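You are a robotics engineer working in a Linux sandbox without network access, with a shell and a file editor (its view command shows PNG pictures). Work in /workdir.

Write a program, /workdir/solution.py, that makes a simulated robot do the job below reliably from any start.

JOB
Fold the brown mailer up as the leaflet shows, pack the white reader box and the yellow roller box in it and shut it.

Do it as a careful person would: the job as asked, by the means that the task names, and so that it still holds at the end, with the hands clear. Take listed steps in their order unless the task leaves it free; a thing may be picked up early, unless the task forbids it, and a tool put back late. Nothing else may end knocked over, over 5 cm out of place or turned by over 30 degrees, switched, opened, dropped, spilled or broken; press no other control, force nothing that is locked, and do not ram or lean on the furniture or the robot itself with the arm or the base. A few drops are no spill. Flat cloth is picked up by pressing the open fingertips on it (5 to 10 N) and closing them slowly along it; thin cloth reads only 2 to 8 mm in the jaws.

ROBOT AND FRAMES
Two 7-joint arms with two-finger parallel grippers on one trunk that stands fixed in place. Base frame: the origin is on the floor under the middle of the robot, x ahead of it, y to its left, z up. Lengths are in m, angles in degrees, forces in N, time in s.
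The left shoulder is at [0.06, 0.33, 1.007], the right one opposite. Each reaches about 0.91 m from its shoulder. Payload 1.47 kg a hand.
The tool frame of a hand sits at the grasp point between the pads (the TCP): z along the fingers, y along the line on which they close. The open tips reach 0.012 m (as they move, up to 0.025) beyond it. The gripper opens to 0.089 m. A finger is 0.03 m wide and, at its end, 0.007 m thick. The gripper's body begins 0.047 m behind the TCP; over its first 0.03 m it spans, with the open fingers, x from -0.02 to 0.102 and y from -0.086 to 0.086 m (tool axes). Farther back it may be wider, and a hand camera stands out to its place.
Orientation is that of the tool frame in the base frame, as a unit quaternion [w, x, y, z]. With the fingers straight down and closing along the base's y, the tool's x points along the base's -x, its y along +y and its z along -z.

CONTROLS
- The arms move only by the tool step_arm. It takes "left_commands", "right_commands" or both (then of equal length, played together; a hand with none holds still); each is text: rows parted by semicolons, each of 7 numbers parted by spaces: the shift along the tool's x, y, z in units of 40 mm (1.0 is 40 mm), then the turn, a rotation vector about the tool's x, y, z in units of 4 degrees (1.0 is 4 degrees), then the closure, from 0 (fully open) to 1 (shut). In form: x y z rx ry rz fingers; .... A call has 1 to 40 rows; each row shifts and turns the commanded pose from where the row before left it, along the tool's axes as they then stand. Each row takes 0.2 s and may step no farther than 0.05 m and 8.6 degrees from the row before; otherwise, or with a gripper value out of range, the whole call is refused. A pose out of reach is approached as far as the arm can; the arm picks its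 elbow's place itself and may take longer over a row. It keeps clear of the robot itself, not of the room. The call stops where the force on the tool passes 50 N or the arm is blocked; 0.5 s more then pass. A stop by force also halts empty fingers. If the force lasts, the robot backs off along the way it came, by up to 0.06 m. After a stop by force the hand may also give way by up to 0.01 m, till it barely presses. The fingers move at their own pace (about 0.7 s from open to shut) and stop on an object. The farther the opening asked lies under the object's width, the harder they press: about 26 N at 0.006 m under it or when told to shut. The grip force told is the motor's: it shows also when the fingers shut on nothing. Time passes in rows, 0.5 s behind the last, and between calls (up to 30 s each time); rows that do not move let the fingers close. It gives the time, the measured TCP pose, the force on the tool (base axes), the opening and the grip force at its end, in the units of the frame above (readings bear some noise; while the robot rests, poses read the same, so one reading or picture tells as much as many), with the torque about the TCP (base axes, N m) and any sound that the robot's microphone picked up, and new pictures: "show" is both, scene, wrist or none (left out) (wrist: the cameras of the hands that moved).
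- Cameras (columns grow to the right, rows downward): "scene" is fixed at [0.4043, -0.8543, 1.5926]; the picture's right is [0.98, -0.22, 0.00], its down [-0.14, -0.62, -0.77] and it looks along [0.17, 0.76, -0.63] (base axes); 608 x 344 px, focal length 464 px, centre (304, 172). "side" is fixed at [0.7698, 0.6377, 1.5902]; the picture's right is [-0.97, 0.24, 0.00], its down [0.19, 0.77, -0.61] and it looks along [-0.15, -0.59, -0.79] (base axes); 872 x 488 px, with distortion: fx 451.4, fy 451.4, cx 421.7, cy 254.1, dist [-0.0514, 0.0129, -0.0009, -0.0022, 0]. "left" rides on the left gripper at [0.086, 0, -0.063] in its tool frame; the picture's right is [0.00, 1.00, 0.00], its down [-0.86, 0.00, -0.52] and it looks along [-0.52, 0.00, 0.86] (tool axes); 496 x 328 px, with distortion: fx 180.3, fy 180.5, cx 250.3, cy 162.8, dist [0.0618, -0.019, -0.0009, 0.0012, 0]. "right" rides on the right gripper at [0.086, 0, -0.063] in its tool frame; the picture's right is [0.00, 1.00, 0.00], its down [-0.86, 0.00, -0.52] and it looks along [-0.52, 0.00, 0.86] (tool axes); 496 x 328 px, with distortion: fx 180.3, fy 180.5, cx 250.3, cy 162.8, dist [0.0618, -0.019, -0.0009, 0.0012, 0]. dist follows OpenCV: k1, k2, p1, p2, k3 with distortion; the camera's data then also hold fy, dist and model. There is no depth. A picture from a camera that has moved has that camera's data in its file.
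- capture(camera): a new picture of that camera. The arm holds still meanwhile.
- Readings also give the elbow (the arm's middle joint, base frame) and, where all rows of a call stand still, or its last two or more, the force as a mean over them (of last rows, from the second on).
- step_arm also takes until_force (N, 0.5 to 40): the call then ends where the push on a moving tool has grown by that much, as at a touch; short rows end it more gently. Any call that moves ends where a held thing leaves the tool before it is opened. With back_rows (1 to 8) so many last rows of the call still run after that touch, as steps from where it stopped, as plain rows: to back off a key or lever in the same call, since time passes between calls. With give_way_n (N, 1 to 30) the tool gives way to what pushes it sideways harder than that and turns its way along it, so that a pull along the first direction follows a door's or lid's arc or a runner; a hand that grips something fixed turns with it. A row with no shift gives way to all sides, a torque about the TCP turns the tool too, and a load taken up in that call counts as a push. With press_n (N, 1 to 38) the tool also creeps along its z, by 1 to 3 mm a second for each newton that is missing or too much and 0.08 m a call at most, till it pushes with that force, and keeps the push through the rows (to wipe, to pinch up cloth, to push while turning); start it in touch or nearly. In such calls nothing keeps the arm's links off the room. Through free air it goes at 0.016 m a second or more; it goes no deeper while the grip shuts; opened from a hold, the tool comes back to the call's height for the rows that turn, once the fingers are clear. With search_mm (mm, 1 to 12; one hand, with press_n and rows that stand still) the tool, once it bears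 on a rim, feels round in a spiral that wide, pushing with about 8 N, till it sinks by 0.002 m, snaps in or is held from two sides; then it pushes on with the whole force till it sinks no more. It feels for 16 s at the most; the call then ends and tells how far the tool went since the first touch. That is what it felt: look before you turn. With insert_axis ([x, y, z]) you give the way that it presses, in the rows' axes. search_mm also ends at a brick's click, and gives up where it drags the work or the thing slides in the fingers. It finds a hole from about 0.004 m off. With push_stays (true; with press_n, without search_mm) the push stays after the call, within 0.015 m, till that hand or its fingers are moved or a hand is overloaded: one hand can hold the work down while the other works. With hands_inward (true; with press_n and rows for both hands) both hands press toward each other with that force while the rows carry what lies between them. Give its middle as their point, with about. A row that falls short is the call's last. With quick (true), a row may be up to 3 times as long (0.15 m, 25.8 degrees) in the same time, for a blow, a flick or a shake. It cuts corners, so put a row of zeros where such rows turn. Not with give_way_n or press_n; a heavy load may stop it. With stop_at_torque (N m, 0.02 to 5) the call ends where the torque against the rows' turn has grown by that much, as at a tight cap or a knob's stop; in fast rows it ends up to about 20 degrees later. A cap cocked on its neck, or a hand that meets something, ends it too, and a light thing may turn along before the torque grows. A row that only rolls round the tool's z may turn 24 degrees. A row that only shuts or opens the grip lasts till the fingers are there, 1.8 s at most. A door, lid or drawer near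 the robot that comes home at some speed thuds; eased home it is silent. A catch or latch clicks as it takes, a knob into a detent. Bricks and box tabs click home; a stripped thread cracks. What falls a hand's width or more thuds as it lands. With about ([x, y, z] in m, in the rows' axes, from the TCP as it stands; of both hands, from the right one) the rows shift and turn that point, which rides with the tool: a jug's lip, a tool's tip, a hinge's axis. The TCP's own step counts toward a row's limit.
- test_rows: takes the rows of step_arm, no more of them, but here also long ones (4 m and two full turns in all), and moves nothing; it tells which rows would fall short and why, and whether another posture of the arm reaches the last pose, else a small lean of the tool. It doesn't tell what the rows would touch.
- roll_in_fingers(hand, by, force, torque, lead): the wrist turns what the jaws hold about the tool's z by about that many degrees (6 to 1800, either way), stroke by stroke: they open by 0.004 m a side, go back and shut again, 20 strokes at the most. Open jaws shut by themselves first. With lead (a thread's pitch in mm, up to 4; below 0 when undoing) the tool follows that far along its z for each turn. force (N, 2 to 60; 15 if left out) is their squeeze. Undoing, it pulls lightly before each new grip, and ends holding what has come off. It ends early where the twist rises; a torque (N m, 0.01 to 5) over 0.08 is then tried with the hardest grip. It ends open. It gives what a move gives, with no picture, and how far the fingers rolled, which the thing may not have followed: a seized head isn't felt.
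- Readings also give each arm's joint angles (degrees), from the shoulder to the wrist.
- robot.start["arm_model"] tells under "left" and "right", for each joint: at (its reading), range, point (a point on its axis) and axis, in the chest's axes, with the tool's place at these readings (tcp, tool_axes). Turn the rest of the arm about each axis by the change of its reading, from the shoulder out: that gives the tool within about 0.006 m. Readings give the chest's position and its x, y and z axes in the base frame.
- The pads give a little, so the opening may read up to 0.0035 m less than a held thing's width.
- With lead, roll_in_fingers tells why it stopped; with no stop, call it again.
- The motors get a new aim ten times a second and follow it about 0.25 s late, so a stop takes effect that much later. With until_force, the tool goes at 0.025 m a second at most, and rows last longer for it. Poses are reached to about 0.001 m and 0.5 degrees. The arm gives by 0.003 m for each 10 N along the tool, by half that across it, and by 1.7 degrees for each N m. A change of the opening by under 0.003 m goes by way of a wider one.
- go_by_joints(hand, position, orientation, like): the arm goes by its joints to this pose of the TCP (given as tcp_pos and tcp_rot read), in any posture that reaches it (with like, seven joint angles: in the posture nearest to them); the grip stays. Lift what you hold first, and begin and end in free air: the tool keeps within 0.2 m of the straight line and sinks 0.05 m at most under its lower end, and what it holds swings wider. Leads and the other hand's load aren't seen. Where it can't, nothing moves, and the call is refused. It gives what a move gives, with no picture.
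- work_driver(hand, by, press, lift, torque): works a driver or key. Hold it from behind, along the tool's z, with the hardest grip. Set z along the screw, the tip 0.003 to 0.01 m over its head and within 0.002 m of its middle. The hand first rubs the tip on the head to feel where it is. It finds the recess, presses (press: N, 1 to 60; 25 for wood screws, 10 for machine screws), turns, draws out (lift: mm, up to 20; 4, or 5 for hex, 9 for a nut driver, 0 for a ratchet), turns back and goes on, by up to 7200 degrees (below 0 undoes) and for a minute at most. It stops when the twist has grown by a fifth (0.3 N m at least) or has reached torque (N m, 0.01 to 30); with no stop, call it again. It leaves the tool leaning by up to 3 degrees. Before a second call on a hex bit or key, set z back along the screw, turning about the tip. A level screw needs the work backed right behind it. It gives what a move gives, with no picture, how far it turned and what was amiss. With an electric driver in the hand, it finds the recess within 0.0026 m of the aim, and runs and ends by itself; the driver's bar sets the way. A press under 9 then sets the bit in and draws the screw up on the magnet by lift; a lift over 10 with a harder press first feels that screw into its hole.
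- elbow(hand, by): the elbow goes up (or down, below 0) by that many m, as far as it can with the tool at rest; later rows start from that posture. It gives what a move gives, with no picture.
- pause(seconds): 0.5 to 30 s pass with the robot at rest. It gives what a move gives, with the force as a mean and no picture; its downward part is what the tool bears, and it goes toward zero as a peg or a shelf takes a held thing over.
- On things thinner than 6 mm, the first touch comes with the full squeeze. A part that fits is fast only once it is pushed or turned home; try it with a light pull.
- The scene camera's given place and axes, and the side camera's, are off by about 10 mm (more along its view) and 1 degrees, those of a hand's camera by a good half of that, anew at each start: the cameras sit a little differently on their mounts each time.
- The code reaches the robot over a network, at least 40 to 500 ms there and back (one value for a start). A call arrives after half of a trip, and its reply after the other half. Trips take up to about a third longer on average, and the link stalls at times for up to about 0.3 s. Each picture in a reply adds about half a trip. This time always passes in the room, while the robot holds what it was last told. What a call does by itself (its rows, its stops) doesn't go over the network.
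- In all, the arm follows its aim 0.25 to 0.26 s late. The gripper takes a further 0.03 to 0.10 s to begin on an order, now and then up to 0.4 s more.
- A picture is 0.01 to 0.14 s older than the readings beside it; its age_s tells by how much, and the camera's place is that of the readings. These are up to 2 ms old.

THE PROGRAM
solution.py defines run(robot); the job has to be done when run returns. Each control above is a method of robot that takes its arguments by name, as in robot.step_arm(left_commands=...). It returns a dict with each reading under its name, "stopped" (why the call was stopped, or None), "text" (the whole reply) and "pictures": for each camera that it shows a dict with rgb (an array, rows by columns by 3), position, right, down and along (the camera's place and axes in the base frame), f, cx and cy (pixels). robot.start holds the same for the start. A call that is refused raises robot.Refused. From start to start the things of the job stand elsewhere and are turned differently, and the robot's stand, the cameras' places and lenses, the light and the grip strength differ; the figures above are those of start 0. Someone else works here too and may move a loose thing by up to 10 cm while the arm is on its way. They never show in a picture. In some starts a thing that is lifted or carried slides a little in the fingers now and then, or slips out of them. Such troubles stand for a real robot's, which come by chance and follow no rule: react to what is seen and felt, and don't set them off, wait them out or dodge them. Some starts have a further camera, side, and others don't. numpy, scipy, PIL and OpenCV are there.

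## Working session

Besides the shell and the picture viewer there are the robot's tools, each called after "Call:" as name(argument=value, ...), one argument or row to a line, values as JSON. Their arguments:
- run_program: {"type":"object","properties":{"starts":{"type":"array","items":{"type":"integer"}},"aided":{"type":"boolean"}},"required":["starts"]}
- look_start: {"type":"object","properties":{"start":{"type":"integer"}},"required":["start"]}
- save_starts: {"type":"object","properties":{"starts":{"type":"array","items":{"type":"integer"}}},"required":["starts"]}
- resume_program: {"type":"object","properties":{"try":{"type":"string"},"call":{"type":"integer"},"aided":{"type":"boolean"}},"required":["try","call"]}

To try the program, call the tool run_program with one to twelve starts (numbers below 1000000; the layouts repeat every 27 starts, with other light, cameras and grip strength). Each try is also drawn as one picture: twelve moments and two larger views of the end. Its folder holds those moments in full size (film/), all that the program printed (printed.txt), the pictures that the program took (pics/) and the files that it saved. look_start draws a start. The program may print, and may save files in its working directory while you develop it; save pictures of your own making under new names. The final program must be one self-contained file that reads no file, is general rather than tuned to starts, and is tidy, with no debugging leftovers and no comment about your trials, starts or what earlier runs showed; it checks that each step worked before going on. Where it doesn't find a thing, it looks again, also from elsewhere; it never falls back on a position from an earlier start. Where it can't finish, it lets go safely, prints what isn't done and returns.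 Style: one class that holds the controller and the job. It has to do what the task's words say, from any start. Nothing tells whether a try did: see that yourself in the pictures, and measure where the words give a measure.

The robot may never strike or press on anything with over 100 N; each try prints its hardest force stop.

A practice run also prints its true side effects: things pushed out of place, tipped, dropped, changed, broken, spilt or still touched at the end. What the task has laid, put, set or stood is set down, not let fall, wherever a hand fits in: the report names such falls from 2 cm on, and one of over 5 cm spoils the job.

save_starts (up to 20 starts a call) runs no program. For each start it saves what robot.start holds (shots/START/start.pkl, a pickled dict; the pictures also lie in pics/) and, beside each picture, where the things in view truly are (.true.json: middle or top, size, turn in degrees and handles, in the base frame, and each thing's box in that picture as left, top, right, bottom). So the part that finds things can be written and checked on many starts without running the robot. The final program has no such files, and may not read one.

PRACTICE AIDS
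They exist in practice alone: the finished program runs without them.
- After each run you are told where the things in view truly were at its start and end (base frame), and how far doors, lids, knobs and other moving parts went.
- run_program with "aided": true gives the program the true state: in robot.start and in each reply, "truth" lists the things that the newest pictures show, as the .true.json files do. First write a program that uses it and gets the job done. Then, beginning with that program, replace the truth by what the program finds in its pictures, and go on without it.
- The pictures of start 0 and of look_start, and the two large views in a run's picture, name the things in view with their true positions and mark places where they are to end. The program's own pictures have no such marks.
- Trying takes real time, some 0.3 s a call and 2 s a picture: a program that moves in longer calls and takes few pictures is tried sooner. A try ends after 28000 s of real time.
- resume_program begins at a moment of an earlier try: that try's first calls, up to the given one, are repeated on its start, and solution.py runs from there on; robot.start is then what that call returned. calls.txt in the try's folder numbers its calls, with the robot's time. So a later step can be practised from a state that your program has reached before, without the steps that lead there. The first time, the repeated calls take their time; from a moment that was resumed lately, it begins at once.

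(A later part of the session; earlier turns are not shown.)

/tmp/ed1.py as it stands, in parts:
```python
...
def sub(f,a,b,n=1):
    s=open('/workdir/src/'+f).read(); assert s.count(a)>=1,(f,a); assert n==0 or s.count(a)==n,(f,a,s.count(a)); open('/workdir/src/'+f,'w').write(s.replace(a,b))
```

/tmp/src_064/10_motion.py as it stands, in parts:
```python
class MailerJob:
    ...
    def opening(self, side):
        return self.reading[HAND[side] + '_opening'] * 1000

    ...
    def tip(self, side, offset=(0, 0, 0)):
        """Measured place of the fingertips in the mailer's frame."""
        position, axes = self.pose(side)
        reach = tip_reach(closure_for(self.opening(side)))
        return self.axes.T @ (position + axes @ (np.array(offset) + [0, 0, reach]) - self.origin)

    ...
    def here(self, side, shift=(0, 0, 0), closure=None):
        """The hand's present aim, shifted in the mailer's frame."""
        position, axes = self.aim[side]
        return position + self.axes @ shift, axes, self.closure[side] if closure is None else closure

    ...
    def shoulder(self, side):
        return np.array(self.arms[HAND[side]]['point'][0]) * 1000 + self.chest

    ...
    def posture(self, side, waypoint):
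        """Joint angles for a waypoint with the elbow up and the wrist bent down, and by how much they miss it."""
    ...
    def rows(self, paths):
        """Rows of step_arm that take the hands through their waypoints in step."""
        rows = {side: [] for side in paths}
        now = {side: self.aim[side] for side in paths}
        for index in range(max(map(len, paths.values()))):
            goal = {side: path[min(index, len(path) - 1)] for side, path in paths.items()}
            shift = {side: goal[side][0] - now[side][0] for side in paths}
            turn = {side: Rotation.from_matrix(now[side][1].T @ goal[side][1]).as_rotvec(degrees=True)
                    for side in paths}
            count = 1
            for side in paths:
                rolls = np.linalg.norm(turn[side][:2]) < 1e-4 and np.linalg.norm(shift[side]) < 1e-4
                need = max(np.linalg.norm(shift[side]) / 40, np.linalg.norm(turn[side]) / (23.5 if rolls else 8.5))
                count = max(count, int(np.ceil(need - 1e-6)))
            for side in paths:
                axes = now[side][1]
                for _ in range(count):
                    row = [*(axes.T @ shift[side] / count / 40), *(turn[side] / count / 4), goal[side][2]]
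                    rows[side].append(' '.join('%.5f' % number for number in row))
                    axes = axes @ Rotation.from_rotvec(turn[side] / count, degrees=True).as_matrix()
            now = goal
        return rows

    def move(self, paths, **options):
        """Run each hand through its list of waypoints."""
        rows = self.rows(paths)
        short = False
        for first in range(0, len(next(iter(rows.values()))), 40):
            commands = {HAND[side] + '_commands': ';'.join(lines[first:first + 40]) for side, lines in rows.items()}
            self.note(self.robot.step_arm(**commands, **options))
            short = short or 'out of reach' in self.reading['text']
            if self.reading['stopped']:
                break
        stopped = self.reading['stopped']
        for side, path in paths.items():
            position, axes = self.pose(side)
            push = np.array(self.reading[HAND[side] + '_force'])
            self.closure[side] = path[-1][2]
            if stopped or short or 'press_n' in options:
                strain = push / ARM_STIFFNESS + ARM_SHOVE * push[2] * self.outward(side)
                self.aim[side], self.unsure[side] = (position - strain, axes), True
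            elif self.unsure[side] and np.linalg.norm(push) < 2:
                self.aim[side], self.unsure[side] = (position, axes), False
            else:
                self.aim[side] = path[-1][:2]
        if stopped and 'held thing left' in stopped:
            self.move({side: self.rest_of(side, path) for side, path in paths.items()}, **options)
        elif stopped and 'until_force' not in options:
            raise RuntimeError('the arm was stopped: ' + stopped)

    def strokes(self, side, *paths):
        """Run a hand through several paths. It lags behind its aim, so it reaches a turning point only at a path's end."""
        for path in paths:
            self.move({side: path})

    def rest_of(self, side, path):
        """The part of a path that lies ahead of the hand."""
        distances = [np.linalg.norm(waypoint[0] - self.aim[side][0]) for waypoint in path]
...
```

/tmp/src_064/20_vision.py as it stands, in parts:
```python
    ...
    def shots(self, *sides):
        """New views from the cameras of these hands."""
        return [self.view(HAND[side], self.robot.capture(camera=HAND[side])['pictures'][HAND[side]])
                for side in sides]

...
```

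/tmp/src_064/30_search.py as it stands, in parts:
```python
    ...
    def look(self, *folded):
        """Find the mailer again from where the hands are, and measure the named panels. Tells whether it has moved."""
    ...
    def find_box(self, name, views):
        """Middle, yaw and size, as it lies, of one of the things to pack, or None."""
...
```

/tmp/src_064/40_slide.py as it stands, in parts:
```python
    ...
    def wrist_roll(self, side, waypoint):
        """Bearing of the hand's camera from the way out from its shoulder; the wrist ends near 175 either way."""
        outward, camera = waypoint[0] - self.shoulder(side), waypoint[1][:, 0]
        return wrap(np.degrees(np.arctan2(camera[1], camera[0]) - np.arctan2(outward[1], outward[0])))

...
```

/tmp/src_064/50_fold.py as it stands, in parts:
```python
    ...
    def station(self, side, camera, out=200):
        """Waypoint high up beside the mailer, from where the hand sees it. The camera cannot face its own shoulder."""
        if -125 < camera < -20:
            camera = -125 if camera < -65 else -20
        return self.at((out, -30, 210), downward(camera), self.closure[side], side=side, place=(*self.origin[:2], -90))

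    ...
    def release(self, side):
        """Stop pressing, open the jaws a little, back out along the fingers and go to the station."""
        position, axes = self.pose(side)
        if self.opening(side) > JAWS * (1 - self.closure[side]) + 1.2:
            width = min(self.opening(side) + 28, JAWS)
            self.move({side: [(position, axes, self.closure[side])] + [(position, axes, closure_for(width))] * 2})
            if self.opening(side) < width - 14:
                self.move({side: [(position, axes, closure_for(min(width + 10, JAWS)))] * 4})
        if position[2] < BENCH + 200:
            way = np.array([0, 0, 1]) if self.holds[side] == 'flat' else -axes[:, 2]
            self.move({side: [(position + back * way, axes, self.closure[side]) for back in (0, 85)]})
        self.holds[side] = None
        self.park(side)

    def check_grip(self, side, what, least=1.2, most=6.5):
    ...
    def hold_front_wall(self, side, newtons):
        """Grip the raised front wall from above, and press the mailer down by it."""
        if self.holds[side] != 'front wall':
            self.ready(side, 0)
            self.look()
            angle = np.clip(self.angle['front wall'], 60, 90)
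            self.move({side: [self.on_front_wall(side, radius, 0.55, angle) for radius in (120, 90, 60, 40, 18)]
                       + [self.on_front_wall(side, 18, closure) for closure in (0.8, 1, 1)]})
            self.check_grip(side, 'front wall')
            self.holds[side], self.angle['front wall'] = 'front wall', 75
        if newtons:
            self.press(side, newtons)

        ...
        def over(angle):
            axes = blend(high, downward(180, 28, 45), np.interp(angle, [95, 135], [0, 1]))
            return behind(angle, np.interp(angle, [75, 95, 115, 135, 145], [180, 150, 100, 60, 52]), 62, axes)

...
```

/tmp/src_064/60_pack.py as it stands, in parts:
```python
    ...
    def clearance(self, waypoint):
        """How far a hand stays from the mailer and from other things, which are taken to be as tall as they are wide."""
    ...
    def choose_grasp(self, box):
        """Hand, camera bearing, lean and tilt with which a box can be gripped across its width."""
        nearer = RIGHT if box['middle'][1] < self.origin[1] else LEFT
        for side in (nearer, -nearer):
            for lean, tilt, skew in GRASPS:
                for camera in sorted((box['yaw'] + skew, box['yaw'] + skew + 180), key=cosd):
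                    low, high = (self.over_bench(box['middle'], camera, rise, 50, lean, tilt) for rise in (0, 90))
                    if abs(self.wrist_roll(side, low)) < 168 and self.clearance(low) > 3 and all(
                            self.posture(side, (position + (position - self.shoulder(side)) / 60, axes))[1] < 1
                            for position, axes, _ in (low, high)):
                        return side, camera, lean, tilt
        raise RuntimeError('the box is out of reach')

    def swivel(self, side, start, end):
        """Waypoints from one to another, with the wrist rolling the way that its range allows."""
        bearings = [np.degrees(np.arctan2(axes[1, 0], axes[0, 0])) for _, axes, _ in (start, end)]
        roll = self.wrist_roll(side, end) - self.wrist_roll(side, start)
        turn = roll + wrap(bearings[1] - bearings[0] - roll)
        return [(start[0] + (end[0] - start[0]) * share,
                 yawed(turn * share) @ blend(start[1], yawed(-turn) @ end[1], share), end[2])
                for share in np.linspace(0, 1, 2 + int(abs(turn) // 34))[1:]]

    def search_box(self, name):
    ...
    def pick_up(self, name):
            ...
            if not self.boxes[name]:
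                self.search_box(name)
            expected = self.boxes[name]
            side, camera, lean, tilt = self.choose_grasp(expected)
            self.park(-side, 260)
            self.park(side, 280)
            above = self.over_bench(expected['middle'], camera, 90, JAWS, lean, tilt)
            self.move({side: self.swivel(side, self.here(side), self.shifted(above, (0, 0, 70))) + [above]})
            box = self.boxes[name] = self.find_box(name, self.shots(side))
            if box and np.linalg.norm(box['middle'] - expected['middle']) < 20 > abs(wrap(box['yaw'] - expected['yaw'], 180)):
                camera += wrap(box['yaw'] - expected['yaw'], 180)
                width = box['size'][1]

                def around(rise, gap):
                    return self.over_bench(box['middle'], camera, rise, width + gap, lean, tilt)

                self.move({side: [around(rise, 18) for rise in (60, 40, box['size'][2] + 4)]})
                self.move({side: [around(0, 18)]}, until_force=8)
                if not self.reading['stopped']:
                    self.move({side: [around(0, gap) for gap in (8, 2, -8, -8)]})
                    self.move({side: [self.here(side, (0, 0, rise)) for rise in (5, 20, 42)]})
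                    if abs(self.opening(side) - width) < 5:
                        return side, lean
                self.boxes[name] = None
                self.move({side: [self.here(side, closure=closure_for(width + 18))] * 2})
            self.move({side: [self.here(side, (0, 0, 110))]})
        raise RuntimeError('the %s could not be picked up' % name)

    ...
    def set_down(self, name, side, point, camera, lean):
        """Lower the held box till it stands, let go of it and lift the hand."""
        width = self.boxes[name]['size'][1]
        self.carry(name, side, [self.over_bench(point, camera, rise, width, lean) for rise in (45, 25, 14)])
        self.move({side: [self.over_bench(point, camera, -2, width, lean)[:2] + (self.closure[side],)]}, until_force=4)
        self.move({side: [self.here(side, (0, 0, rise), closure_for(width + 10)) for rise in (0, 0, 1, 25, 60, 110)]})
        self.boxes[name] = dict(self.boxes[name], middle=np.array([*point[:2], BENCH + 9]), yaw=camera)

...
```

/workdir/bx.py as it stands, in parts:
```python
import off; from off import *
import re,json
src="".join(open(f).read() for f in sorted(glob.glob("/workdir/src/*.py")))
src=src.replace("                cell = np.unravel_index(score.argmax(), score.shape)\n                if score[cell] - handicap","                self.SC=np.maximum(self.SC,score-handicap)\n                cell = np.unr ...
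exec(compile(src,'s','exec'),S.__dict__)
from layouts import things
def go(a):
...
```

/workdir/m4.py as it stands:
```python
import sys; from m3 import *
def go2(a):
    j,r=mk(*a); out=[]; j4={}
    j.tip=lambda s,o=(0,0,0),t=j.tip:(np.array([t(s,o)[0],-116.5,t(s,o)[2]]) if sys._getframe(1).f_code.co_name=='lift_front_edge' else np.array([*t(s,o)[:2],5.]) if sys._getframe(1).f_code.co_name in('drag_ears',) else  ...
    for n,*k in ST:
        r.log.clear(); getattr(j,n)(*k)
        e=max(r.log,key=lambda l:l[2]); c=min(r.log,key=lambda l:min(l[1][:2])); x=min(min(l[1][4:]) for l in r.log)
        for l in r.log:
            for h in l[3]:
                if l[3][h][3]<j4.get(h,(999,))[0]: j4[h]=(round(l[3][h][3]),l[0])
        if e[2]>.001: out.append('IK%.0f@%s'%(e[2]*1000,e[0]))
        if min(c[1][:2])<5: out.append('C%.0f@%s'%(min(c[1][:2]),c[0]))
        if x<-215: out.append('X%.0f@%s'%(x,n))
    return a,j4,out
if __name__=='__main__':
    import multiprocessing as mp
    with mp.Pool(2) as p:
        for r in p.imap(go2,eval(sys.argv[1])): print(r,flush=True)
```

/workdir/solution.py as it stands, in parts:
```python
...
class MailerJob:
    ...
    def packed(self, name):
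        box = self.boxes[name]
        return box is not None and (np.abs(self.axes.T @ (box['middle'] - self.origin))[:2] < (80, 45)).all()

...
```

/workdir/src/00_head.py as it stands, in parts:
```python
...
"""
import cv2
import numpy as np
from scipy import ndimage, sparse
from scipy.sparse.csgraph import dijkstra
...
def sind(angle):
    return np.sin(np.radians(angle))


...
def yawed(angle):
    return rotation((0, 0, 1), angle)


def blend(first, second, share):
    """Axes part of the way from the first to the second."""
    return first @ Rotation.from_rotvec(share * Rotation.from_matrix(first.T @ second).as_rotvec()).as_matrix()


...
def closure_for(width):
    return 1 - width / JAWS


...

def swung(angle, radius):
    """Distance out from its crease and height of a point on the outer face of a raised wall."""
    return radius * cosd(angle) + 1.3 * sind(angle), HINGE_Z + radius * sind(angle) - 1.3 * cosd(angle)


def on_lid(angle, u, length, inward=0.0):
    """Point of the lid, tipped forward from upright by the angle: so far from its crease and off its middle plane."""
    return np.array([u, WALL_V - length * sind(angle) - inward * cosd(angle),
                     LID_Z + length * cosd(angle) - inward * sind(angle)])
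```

```bash
cd /workdir; grep -n -A32 "STAGE 11" runs/066_start1021/log.txt | cut -c1-240 | head -50; grep -B6 -A6 "out of reach" runs/066_start1017/log.txt | cut -c1-260; sed -n 3804,3813p runs/066_start1016/raw.txt | cut -c1-200; cat dev_tail.py | head -80
```

```text
210:== STAGE 11 pack the white reader box 444.1
211-  GRASP (1, np.float64(233.0), 12, 0)
212- 445.3 pick_up:1362 R [198.4 -29.1 209.3] 37 F[ 1.1  0.4 -0.5] L [-258.1  -33.3  209.7] 22 F[-0.3  1.3  0.2] G0,0 rwt82 llw1 row90 rfe90 riw97 rbe90 lwt81
213- 446.5 pick_up:1363 R [281.4 -28.2 209.1] 37 F[-0.7  0.5  0. ] L [-258.   -33.2  209.7] 22 F[ 0.4 -0.3  0.6] G0,0 llw1 lwt81 rwt82 low90 lfe90 liw98 lbe90
214- 454.9 pick_up:1365 R [171.7 190.   95.7] 89 F[-0.9  0.1  0.3] L [-258.   -33.1  209.6] 22 F[-0.5  0.5 -0.4] G0,0 rbe90 rwt82 llw1 row90 riw97 bw88 lwt81
215-  BOX white reader box {'middle': array([664., -77., 749.]), 'yaw': np.float64(55.0), 'size': (56, 40, 18)} [0.663, -0.079, 0.749] -125.0
216- 461.9 pick_up:1374 R [172.4 188.7  29.2] 58 F[-0.2 -0.7  0.8] L [-258.   -33.   209.6] 22 F[1.  0.2 0.5] G0,0 rbe90 rwt82 llw1 row90 riw97 bw88 lwt81 rfe90
217- 463.6 pick_up:1375 R [172.6 189.5   6.7] 58 F[-0.5  0.1 -0.1] L [-258.   -33.   209.5] 22 F[0.3 0.3 0.2] G0,0 rbe90 row90 riw97 rwt82 llw1 bw88 rfe90 lwt81
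218- 465.3 pick_up:1377 R [172.2 188.7   6.7] 40 F[ 0.2  0.2 -0.4] L [-258.   -33.   209.5] 22 F[0.5 0.6 0.7] G22,0 rbe90 row90 riw97 rwt82 llw1 bw88 rfe90 lwt81
219- 466.7 pick_up:1378 R [172.9 188.6  48.1] 40 F[ 0.8 -0.4  0.2] L [-258.   -32.9  209.5] 22 F[ 0.1 -0.8 -1. ] G22,0 rbe90 rwt82 row90 riw97 llw1 bw88 rfe90 lwt81
220- 469.1 pack:1440 R [308.9 168.6  46.3] 32 F[-0.2 -0.4 -0.2] L [-258.   -33.   209.6] 22 F[-0.6  0.1  0.2] G0,0 llw1 lwt81 low90 lfe90 rbe90 liw98 lbe90 
221-   !! stopped in row 8 (right hand): the held thing left the tool; the commanded pose is now the measured one
222- 477.4 pack:1440 R [ 26.8 -12.2  90.7] 32 F[-0.5 -0.   0.1] L [-258.   -32.9  209.6] 22 F[ 1.5  0.8 -0.2] G0,0 rwt82 fw90 riw97 rfe90 row90 bw88 rbe90 lwt81 liw98
223-== TROUBLE RuntimeError('the white reader box has slipped from the fingers')
224- 479.1 release:902 R [ 27.8 -29.7 172.3] 32 F[ 0.8 -0.3 -0.3] L [-258.   -32.9  209.5] 22 F[ 0.9 -0.5 -0.4] G0,0 rwt82 fw90 riw97 rfe90 row90 llw1 lwt81 rbe90 bw88
225- 480.9 release:904 R [201.4 -27.8 210.2] 32 F[-0.5 -0.  -0.3] L [-258.   -32.9  209.5] 22 F[ 0.  -0.7 -0.2] G0,0 rwt82 llw1 row90 rfe90 riw97 lwt81 rbe90
226- 482.1 release:904 R [200.9 -27.5 210.4] 32 F[0.2 0.6 1.3] L [-197.5  -32.5  209.3] 22 F[0.5 0.2 0.7] G0,0 llw1 lwt81 rwt82 low90 lfe90 liw98 row90 rfe90 riw97 lbe90
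227- 487.6 search_box:1341 R [200.4 -27.  209.8] 32 F[-0.3 -0.4  0. ] L [-197.6  -32.8  209.2] 22 F[-0.9  0.9  0.1] G0,0 llw1 lwt81 rwt82 low90 lfe90 row90 liw98 rfe90 riw97 lbe90
228- 493.2 search_box:1341 R [200.4 -27.  209.9] 32 F[-0.3  0.3  0.9] L [-199.9  -32.9  209.9] 22 F[-1.3  0.1  0.2] G0,0 llw1 lwt81 rwt82 low90 row90 lfe90 rfe90 liw98 riw97 rbe90
229- 494.6 search_box:1345 R [110.9 -39.2 269.8] 0 F[ 0.2 -0.3 -0.4] L [-108.9  -39.3  269.5] 0 F[ 0.2 -1.   0.1] G23,22 llw1 lwt81 rwt82 lfe90 liw98 rfe90 riw97 low90 row90
230- 498.7 search_box:1345 R [239.5 120.5 269. ] 0 F[-0.8 -0.7 -0.3] L [-238.8  121.   271.1] 0 F[0.5 0.6 0.6] G22,23 llw1 lwt81 rwt82 lfe90 rfe90 liw98 riw97 low90 row90 lbe90 rbe90
231-  BOX white reader box None [0.661, -0.141, 0.749] -125.0
232- 508.6 search_box:1345 R [350.6 -60.5 269.2] 0 F[-0.6  0.7  0.6] L [-349.1  -61.   269.7] 0 F[-0.2 -0.1 -0.2] G23,23 llw1 lwt81 rwt82 lbe90 rbe90 low90 row90 lfe90 rfe90
233- 512.0 search_box:1345 R [350.4 150.  268.5] 0 F[-0.2  0.5  0.6] L [-350.  150.  270.] 0 F[-0.5  0.3  0.9] G24,22 llw1 lwt81 rwt82 lfe90 low90 rfe90 row90 lbe90 rbe90
234-  BOX white reader box {'middle': array([ 660., -138.,  749.]), 'yaw': np.float64(60.0), 'size': (56, 40, 18)} [0.661, -0.141, 0.749] -125.0
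235- 521.5 search_box:1351 R [260.1 -26.3 209.4] 0 F[-0.5 -0.3 -1. ] L [-349.7  149.7  269.7] 0 F[0.4 0.  0.2] G23,23 llw1 lwt81 rwt82 lbe90 rbe90 row90 rfe90 riw97
236- 523.7 search_box:1351 R [260.1 -25.9 209.3] 0 F[ 0.1  0.3 -0.1] L [-259.1  -33.5  209.7] 0 F[ 0.6  0.4 -0.6] G23,23 llw1 lwt81 rwt82 low90 lfe90 row90 rfe90
237-  GRASP (1, np.float64(240.0), 12, 0)
238- 524.7 pick_up:1362 R [260.3 -25.8 209.2] 0 F[ 0.6  0.6 -0.1] L [-259.2  -33.   209.8] 0 F[ 0.4  0.1 -0.5] G23,23 llw1 lwt81 rwt82 low90 lfe90 row90 rfe90
239- 525.7 pick_up:1363 R [278.6 -25.3 209.2] 0 F[ 0.3  0.3 -0.1] L [-259.4  -33.   209.7] 0 F[-0.3 -0.7  0.5] G23,23 llw1 lwt81 rwt82 low90 lfe90 liw98 lbe90
240- 529.5 pick_up:1365 R [232.6 185.5  96.6] 89 F[ 0.9 -0.6 -0.5] L [-259.3  -33.   209.8] 0 F[-0.5 -0.   0.6] G0,23 llw1 rbe90 rwt82 lwt81 row90 riw97 low90 lfe90
241-  BOX white reader box {'middle': array([ 661., -140.,  749.]), 'yaw': np.float64(54.0), 'size': (56, 40, 18)} [0.661, -0.141, 0.749] -125.0
242- 536.8 pick_up:1374 R [234.4 188.1  29.4] 58 F[-0.1  1.2  0.9] L [-259.3  -33.   209.8] 0 F[-0.5 -1.3  0.2] G0,23 llw1 rbe90 rwt82 lwt81 row90 riw97 low90 lfe90
  LOOK hold_side_wall:938 q1.00 err [0.3 0.2] -0.3 at 507 63 -105.3 tilt 0 rlw74/81 rwt85/93 riw95/86 lwt85/81
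 572.4 hold_side_wall:939 R [ 95.7 -22.8  43. ] 10 F[0.1 0.2 1.7] L [-186.7  -81.   210.5] 38 F[0.1 0.1 0.3] G28,0 rlw81 llw1 rwt93 tf55 lwt81 row90 rbe90 lfe90 riw88 lid-1 low90 rfe90 fw90 bw90 liw98
 574.3 hold_side_wall:942 R [ 95.8 -22.8  42.9] 10 F[ 1.1  0.7 18.1] L [-186.7  -81.2  210.6] 38 F[-0.1  0.2 -0.2] G29,0 rwt93 rfe90 row90 riw88 rbe90 rlw81 fw90 bw90 lid-1 tf55 liw98 lwt81
 576.3 fold_wing:1488 R [ 95.6 -22.8  42.9] 10 F[ 2.1 -0.2 19.4] L [-184.8  -81.2  210.3] 38 F[0.7 0.3 0.6] G27,0 rwt93 rfe90 row90 riw88 rbe90 rlw81 fw90 bw90 lid-1 tf55 liw98 lwt81
  LOOK fold_wing:1489 q0.88 err [-0.5 -0.4] -0.6 at 507 63 -105.6 tilt 0 rlw74/81 rwt85/93 riw95/88 lwt85/81 liw95/98
 579.8 fold_wing:1491 R [ 95.5 -22.   43. ] 10 F[ 0.9 -1.2 16.8] L [-195.8   67.5  162.6] 0 F[ 0.2  0.7 -0.2] G28,23 rwt93 rfe90 row90 riw88 rbe90 rlw81 fw90 bw90 lid-1 tf55 liw98 lwt81 llw1 
   !! left hand out of reach, approached as far as the arm can: row 9 (row 9: the arm is stretched; short by 0.018 m and 7.0 degrees)
 583.1 fold_wing:1491 R [ 96.  -22.   42.8] 10 F[ 1.4  0.2 17.8] L [-57.6  38.6 120.3] 0 F[-1.4 -1.2 -1.1] G28,22 llw154 rwt93 rfe90 row90 riw87 lwt81 rbe90 lid-4 rlw81 lbe90 liw98 low90
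 585.6 fold_wing:1491 R [ 95.4 -22.   42.7] 10 F[ 0.9  0.5 18.6] L [-224.     3.6  163.4] 0 F[-0.3  0.6 -0.4] G28,23 rwt93 rfe90 row90 riw87 rbe90 rlw81 fw90 bw90 lid-1 llw79 tf54
 588.1 fold_wing:1496 R [ 95.5 -21.8  42.7] 10 F[-0.1  0.6 18. ] L [-185.2  -82.8  210.7] 0 F[ 0.2 -0.1  1. ] G28,23 rwt93 rfe90 row90 riw87 rbe90 rlw81 fw90 bw90 lid-1 tf54 llw79 liw98
  LOOK fold_wing:1497 q0.84 err [-1.4 -0.3] -0.6 at 507 63 -105.6 tilt 0 rlw74/81 rwt85/93 riw95/87 *llw78/79 liw95/98
== STAGE 16 shut the lid 588.1
 590.5 release:897 R [ 97.3 -21.7  39.1] 37 F[ 0.2 -1.  -0.5] L [-184.4  -82.   211.2] 0 F[ 0.4 -0.7  0.3] G0,23 rwt92 rfe90 row90 riw87 rbe90 rlw81 fw90 bw90 lid-1 tf54 llw79 liw98
499.4 pack:1440 clock: 499.4
left_tcp_pos: [0.7424, 0.3379, 0.8126]
left_tcp_rot: [0.095, 0.823, 0.541, -0.146]
left_force: [-0.7, -0.1, -0.5]
left_moment: [0.0, 0.02, -0.02]
left_opening: 0.0297
left_grip_force: 23.9
left_joint angles: [-5.5, 77.1, -8.8, 19.7, 25.5, 94.1, 57.9]
left_elbow: [0.3565, 0.369, 1.0194]
left hand out of reach, approached as far as the arm can: row 14 (row 14: the arm is stretched; short by 0.003 m and 4.0 degrees)


# ---- development harness
import pickle, json, os, sys, time
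np.set_printoptions(suppress=True, precision=1, linewidth=200)
class Quit(BaseException): pass
class Spy:
    def __init__(s, r): s.r = r; s.Refused = r.Refused; s.start = r.start; s.T = {}; s.new = {}
    def __getattr__(s, n):
        def f(**k):
            rep = getattr(s.r, n)(**k); t = rep.get('truth')
            if t is not None:
                for x in (t['things'] if isinstance(t, dict) else t): s.T[x['name']] = s.new[x['name']] = x
            return rep
        return f
LOG = open('log.txt', 'w'); RAW = open('raw.txt', 'w')
def log(*a): print(*a, file=LOG, flush=True)
def short(n): return ''.join(w[0] for w in n.split()) if ' ' in n else n
class Dev(MailerJob):
    q = 0
    def where(s):
        f = sys._getframe(2)
        while f.f_code.co_name in ('move', 'push', 'press', 'settle', 'park', 'ready', 'check', 'carry', 'note', 'swing', 'strokes'): f = f.f_back
        return '%s:%d' % (f.f_code.co_name, f.f_lineno)
    def true(s): return {n[13:]: x['now'] for n, x in s.robot.new.items() if 'now' in x and n.startswith('brown mailer')}
    def note(s, r):
        super().note(r); w = s.where()
        ex = [l[:170] for l in r['text'].split('\n') if 'reach' in l or l.startswith('heard') or 'stopped' in l]
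        log('%6.1f' % r['clock'], w, *[f'{HAND[h][0].upper()} {s.tip(h)} {s.opening(h):.0f} F{s.force(h)}' for h in HAND],
            'G%.0f,%.0f' % (r['right_grip_force'], r['left_grip_force']), ' '.join('%s%.0f' % (short(n), a) for n, a in s.true().items() if abs(a) > .5), *['\n   !! ' + e for e in ex])
        s.robot.new.clear(); print(r['clock'], w, r['text'], file=RAW, flush=True)
    def fit(s, *a, **k):
        r = super().fit(*a, **k); s.q = max(s.q, r[1]); return r
    def look(s, *f):
        w = s.where(); s.robot.new.clear(); before = s.state()
        moved = False; s.q = 0
        try: moved = super().look(*f); return moved
        except RuntimeError:
            if not (CHEAT and s.robot.new): raise
            return False
        finally:
            m = s.robot.new.get('brown mailer'); T = s.true()
            e = 'no truth (%.1f %.1f %.1f)' % (*s.origin[:2], s.yaw) if m is None else 'err %s %.1f at %.0f %.0f %.1f tilt %s' % ((s.axes.T @ (s.origin - np.array(m['centre']) * 1000))[:2], wrap(s.yaw - m['yaw']), *s.origin[:2], s.yaw, m['tilt'])
            log('  LOOK', w, 'q%.2f' % s.q, e, ' '.join('%s%s%.0f/%s' % ('*' * (n in f), short(n), a, '%.0f' % T[n] if n in T else '') for n, a in s.angle.items() if n in f or (abs(a - T[n]) > 2 if n in T else False)))
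            pickle.dump((before, s.state(), T, m, f, s.mount, s.reading['clock']), open('look_%05.1f.pkl' % s.reading['clock'], 'wb'))
            if CHEAT:
                if m is not None and m['tilt'] < 2 and (np.abs(s.origin[:2] - np.array(m['centre'][:2]) * 1000).max() > 3 or abs(wrap(s.yaw - m['yaw'])) > 1.6):
                    s.set_frame(np.array(m['centre'][:2]) * 1000, m['yaw']); log('   CHEAT pose')
                if m is not None and abs(s.angle['base'] - m['tilt']) > 4: s.angle['base'] = m['tilt']
                for n in T:
                    if abs(s.angle[n] - T[n]) > 6: s.angle[n] = T[n]
    def find_box(s, n, v):
        b = super().find_box(n, v); t = s.robot.T.get(n, {}); log('  BOX', n, b, t.get('centre'), t.get('yaw')); return b
    def choose_grasp(s, b):
        r = super().choose_grasp(b); log('  GRASP', r); return r
    def plan_route(s, b, e):
        r = super().plan_route(b, e); log('  ROUTE', e, r[0], r[-1], len(r)); pickle.dump((b, e, r, s.state(), s.mount), open('route.pkl', 'wb')); return r
    def attempt(s, what, *a):
        i = [x[0] for x in s.stages()].index(what)
        if i < s.first: return True
        if i > LAST: raise Quit
        log('== STAGE', i, what, s.reading['clock'])
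        pickle.dump({k: v for k, v in s.__dict__.items() if k not in ('robot', 'reading')} | dict(first=i), open('stage%d.pkl' % i, 'wb'))
        return super().attempt(what, *a)
    def let_go(s):
        log('== TROUBLE', repr(sys.exc_info()[1])); s.troubles += 1
        if s.troubles > TROUBLES: raise Quit
        super().let_go()
def run(robot):
    spy = Spy(robot)
    if RESUME:
        j = Dev.__new__(Dev); j.__dict__.update(pickle.load(open(RESUME, 'rb'))); j.robot = spy; j.reading = robot.start
    else:
        j = Dev(spy); j.first = 0
    j.troubles = 0
    try: j.run()
    except Quit: print('quit at', j.reading['clock'])
```

```bash
cd /workdir; grep -h "out of reach" runs/*/raw.txt runs/*/log.txt runs/*/printed.txt 2>/dev/null | sed 's/^ *!! //' | sed -E 's/[0-9]+(\.[0-9]+)?/N/g' | sort | uniq -c | sort -rn | head -20; grep -h "stopped" runs/0[4-6]*/raw.txt | sed -E 's/[0-9]+(\.[0-9]+)?/N/g' | cut -c1-200 | sort | uniq -c | sort -rn | head
```

```text
     25 right hand out of reach, approached as far as the arm can: row N (row N: the arm is stretched; short by N m and N degrees)
      6 left hand out of reach, approached as far as the arm can: row N (row N: the arm is stretched; short by N m and N degrees)
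      4 left hand out of reach, approached as far as the arm can: row N (row N: the arm would meet the other arm; short by N m and N degrees)
      1 right hand out of reach, approached as far as the arm can: row N (row N: the arm would meet the robot's body; short by N m and N degrees)
      1 right hand out of reach, approached as far as the arm can: row N (row N: the arm would meet the other arm; short by N m and N degrees)
      1 right hand out of reach, approached as far as the arm can: row N (row N: joint N, N at its end (N is at the shoulder); short by N m and N degrees)
      1 left hand out of reach, approached as far as the arm can: row N (row N: the arm would meet the robot's body; short by N m and N degrees)
      1 left hand out of reach, approached as far as the arm can: row N (row N: joint N at its end (N is at the shoulder); short by N m and N degrees)
     28 stopped in row N (right hand): the force on the tool changed by as much as was asked; the commanded pose now lies on the row's line, as far along as the tool got
     24 stopped in row N (left hand): the force on the tool changed by as much as was asked; the commanded pose now lies on the row's line, as far along as the tool got
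     22 stopped in row N (right hand): the held thing left the tool; the commanded pose is now the measured one
     11 stopped in row N (right hand): the force on the tool passed its limit at N N (the readings are from after the stop); the commanded pose is now the measured one
      7 stopped in row N (left hand): the held thing left the tool; the commanded pose is now the measured one
      3 stopped in row N (left hand): the force on the tool passed its limit at N N (the readings are from after the stop); the commanded pose is now the measured one
```

```bash
cd /workdir; cat /tmp/ed1.py | head -20; cat > /tmp/e.py <<'EOF'
exec(open('/tmp/ed1.py').read())
sub('00_head.py', '''"""
import cv2
''', '''"""
import re

import cv2
''')
sub('00_head.py', '''.max())



def swung''', '''.max())


def swung''')
sub('00_head.py', '''inward * sind(angle)])

def blank_panels''', '''inward * sind(angle)])


def blank_panels''')
sub('10_motion.py', '''        """Rows of step_arm that take the hands through their waypoints in step."""
        rows = {side: [] for side in paths}
''', '''        """Rows of step_arm that take the hands through their waypoints in step, and the waypoint that each leads to."""
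        rows, goals = {side: [] for side in paths}, []
''')
sub('10_motion.py', '''            now = goal
        return rows
''', '''            now = goal
            goals += [index] * count
        return rows, goals
''')
sub('10_motion.py', '''        """Run each hand through its list of waypoints."""
        rows = self.rows(paths)
        short = False
        for first in range(0, len(next(iter(rows.values()))), 40):
''', '''        """Run each hand through its list of waypoints. One on the way that is out of reach is passed over."""
        rows, goals = self.rows(paths)
        for first in range(0, len(goals), 40):
''')
sub('10_motion.py', '''            short = short or 'out of reach' in self.reading['text']
            if self.reading['stopped']:
                break
        stopped = self.reading['stopped']
''', '''            stopped, short = self.reading['stopped'], re.search(r'out of reach\\D*(\\d+)', self.reading['text'])
            if stopped or short:
                break
''')
sub('10_motion.py', '''            raise RuntimeError('the arm was stopped: ' + stopped)

    def strokes''', '''            raise RuntimeError('the arm was stopped: ' + stopped)
        elif short and not stopped:
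            following = goals[first + int(short.group(1)) - 1] + 1
            if following <= goals[-1]:
                self.move({side: path[following:] or path[-1:] for side, path in paths.items()}, **options)
            elif any(np.linalg.norm(path[-1][0] - self.aim[side][0]) > 35 for side, path in paths.items()):
                raise RuntimeError('the arm cannot reach far enough')

    def strokes''')
sub('60_pack.py', '''        """Waypoints from one to another, with the wrist rolling the way that its range allows."""
''', '''        """Waypoints from one to another, within reach and with the wrist rolling the way that its range allows."""
''')
sub('60_pack.py', '''        return [(start[0] + (end[0] - start[0]) * share,
                 yawed(turn * share) @ blend(start[1], yawed(-turn) @ end[1], share), end[2])
                for share in np.linspace(0, 1, 2 + int(abs(turn) // 34))[1:]]
''', '''        return [self.drawn_in(side, (start[0] + (end[0] - start[0]) * share,
                                     yawed(turn * share) @ blend(start[1], yawed(-turn) @ end[1], share), end[2]))
                for share in np.linspace(0, 1, 2 + int(abs(turn) // 34))[1:-1]] + [end]

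    def within_reach(self, side, waypoint):
        """Whether the arm reaches a waypoint with a little to spare."""
        position, axes, _ = waypoint
        return self.posture(side, (position + (position - self.shoulder(side)) / 60, axes))[1] < 1

    def drawn_in(self, side, waypoint):
        """The waypoint, brought level toward the shoulder if it is too far out."""
        position, axes, closure = waypoint
        inward = (self.shoulder(side) - position) * (1, 1, 0)
        trials = ((position + share * inward, axes, closure) for share in (0, 0.02, 0.04, 0.07))
        return next((trial for trial in trials if self.within_reach(side, trial)), waypoint)
''')
sub('60_pack.py', '''                    if abs(self.wrist_roll(side, low)) < 168 and self.clearance(low) > 3 and all(
                            self.posture(side, (position + (position - self.shoulder(side)) / 60, axes))[1] < 1
                            for position, axes, _ in (low, high)):
''', '''                    if (abs(self.wrist_roll(side, low)) < 168 and self.clearance(low) > 3
                            and self.within_reach(side, low) and self.within_reach(side, high)):
''')
sub('60_pack.py', '''                    if abs(self.opening(side) - width) < 5:
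                        return side, lean
''', '''                    if abs(self.opening(side) - width) < 5:
                        self.holds[side] = 'box'
                        return side, lean
''')
sub('60_pack.py', '''            self.boxes[name] = None
            raise RuntimeError('the %s has slipped''', '''            self.boxes[name] = self.holds[side] = None
            raise RuntimeError('the %s has slipped''')
sub('60_pack.py', '''        self.move({side: [self.here(side, (0, 0, rise), closure_for(width + 10)) for rise in (0, 0, 1, 25, 60, 110)]})
''', '''        self.holds[side] = None
        self.move({side: [self.here(side, (0, 0, rise), closure_for(width + 10)) for rise in (0, 0, 1, 25, 60, 110)]})
''')
sub('60_pack.py', '''        self.boxes[name] = self.find_box(name, self.shots(side))
        self.move({side: [self.station(side, -120, 260)]})
''', '''        self.look()
        self.boxes[name] = self.find_box(name, self.shots(side))
        self.move({side: [self.station(side, -120, 260)]})
''')
sub('50_fold.py', '''        """Stop pressing, open the jaws a little, back out along the fingers and go to the station."""
''', '''        """Stop pressing, or lower a held box till it stands; open the jaws a little, back out and go to the station."""
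        if self.holds[side] == 'box':
            self.move({side: [self.here(side, (0, 0, -self.tip(side)[2]))]}, until_force=4)
''')
EOF
python /tmp/e.py; grep -n "def rows" -A26 src/10_motion.py | head -5; tail -c 200 src/00_head.py; head -3 src/05_model.py; cat build.py
```

```text
import re
def sub(f,a,b,n=1):
    s=open('/workdir/src/'+f).read(); assert s.count(a)>=1,(f,a); assert n==0 or s.count(a)==n,(f,a,s.count(a)); open('/workdir/src/'+f,'w').write(s.replace(a,b))
124:    def rows(self, paths):
125-        """Rows of step_arm that take the hands through their waypoints in step."""
126-        rows = {side: [] for side in paths}
127-        now = {side: self.aim[side] for side in paths}
128-        for index in range(max(map(len, paths.values()))):
r from its crease and off its middle plane."""
    return np.array([u, WALL_V - length * sind(angle) - inward * cosd(angle),
                     LID_Z + length * cosd(angle) - inward * sind(angle)])

def blank_panels():
    """Each panel of the flat blank: its parent, a point of its crease, the way out from it, and its outline.
import glob,sys
def build(extra=''):
    open('/workdir/solution.py','w').write(''.join(open(f).read() for f in sorted(glob.glob('/workdir/src/*.py')))+extra)
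if __name__=='__main__':
    a=sys.argv[1:]   # LAST TROUBLES [RESUME]
    build(open('/workdir/dev_tail.py').read()+'CHEAT=%r;LAST=%s;TROUBLES=%s;RESUME=%r\n'%(a[0].endswith('c'),a[0].rstrip('c'),a[1],a[2] if len(a)>2 else None) if a else '')Traceback (most recent call last):
  File "/tmp/e.py", line 17, in <module>
    sub('00_head.py', '''inward * sind(angle)])
    ~~~^^^^^^^^^^^^^^^^^^^^^^^^^^^^^^^^^^^^^^^^
    
    
    ...<2 lines>...
    
    
    def blank_panels''')
    ^^^^^^^^^^^^^^^^^^^^
  File "<string>", line 3, in sub
AssertionError: ('00_head.py', 'inward * sind(angle)])\n\ndef blank_panels')
```

```bash
cd /workdir; python - <<'EOF'
s=open('/tmp/e.py').read()
i=s.index("sub('10_motion.py'")
open('/tmp/e2.py','w').write("exec(open('/tmp/ed1.py').read())\n"+s[i:])
EOF
python /tmp/e2.py; sed -i '1i\\' src/05_model.py; sed -i '1i\\' src/10_motion.py; python build.py; python -m pyflakes solution.py 2>&1 | head; python -m pycodestyle --max-line-length=120 solution.py 2>&1 | head -40; awk 'length>120' solution.py | wc -l; awk '{print length}' solution.py | sort -n | tail -3; python - <<'EOF'
import re
print(re.search(r'out of reach\D*(\d+)','left hand out of reach, approached as far as the arm can: row 14 (row 14: the arm is').group(1))
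EOF
```

```text
python3.13: No module named pyflakes
python3.13: No module named pycodestyle
19
126
126
127
14
```

```bash
cd /workdir; python build.py 99 2; python -c "import ast;ast.parse(open('solution.py').read())"; grep -n "rows(" mock.py m4.py | head; timeout 300 python m4.py "[(480,0,-90)]" 2>&1 | tail -8; cp -r src /tmp/src_067
```

```text
Traceback (most recent call last):
  File "/workdir/m4.py", line 18, in <module>
    for r in p.imap(go2,eval(sys.argv[1])): print(r,flush=True)
             ~~~~~~^^^^^^^^^^^^^^^^^^^^^^^
RuntimeError: the right hand does not hold the side wall
```

```bash
cd /workdir; cat m4.py; sed -n 1,70p m3.py | cut -c1-220
```

```text
import sys; from m3 import *
def go2(a):
    j,r=mk(*a); out=[]; j4={}
    j.tip=lambda s,o=(0,0,0),t=j.tip:(np.array([t(s,o)[0],-116.5,t(s,o)[2]]) if sys._getframe(1).f_code.co_name=='lift_front_edge' else np.array([*t(s,o)[:2],5.]) if sys._getframe(1).f_code.co_name in('drag_ears',) else t(s,o))
    for n,*k in ST:
        r.log.clear(); getattr(j,n)(*k)
        e=max(r.log,key=lambda l:l[2]); c=min(r.log,key=lambda l:min(l[1][:2])); x=min(min(l[1][4:]) for l in r.log)
        for l in r.log:
            for h in l[3]:
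                if l[3][h][3]<j4.get(h,(999,))[0]: j4[h]=(round(l[3][h][3]),l[0])
        if e[2]>.001: out.append('IK%.0f@%s'%(e[2]*1000,e[0]))
        if min(c[1][:2])<5: out.append('C%.0f@%s'%(min(c[1][:2]),c[0]))
        if x<-215: out.append('X%.0f@%s'%(x,n))
    return a,j4,out
if __name__=='__main__':
    import multiprocessing as mp
    with mp.Pool(2) as p:
        for r in p.imap(go2,eval(sys.argv[1])): print(r,flush=True)
import sys; from off import *
from mock import Mock
def mk(x,y,yaw,verbose=False):
    r=Mock(verbose=verbose); j=S.MailerJob(r); j.set_frame((x,y),yaw)
    j.look=lambda *a:j.angle.update({n:max(j.angle[n],20) for n in a if n=='front wall' and j.holds[-1]}); j.check=lambda **k:None
    j.opening=lambda s:(j.reading[S.HAND[s]+'_opening']*1000 if j.closure[s]<1 else 9 if sys._getframe(1).f_code.co_name in('latch','hold_side_wall') else 3)
    j.settle=lambda *a:None
    n=j.note
    def note(r): n(r); j.clicks+=1
    j.note=note
    for s in S.HAND: j.swing(s,j.station(s,0))
    r.log.clear(); return j,r
ST=[('fold_front_wall',),('start_back_crease',),('fold_back_wall',),('fold_ears',1),('fold_ears',-1),('raise_side',-1),('raise_side',1),('square_walls',),('roll_right_side',),('roll_left_side',),('fold_tuck_flap',),('fol
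def go(a,verbose=False):
    j,r=mk(*a,verbose); out=[]
    for n,*k in ST:
        r.log.clear(); t=r.t; getattr(j,n)(*k)
        e=max(r.log,key=lambda l:l[2]); c=min(r.log,key=lambda l:min(l[1][:2])); x=min(min(l[1][4:]) for l in r.log)
        if e[2]>.001: out.append('IK%.0f@%s'%(e[2]*1000,e[0]))
        if min(c[1][:2])<8: out.append('C%.0f@%s'%(min(c[1][:2]),c[0]))
        if x<215: out.append('X%.0f@%s'%(x,n))
    return a,round(r.t),out
if __name__=='__main__':
    if len(sys.argv)>1: print(go(tuple(map(float,sys.argv[1:4])),len(sys.argv)>4))
```

```bash
cd /workdir; sed -i 's/    j.settle=lambda \*a:None/    j.settle=j.check_grip=lambda *a:None/' m3.py; timeout 400 python m4.py "[(480,0,-90)]" 2>&1 | tail -8; python build.py 99 2
```

```text
((480, 0, -90), {'left': (72, 'release:912'), 'right': (74, 'strokes:360')}, [])
```

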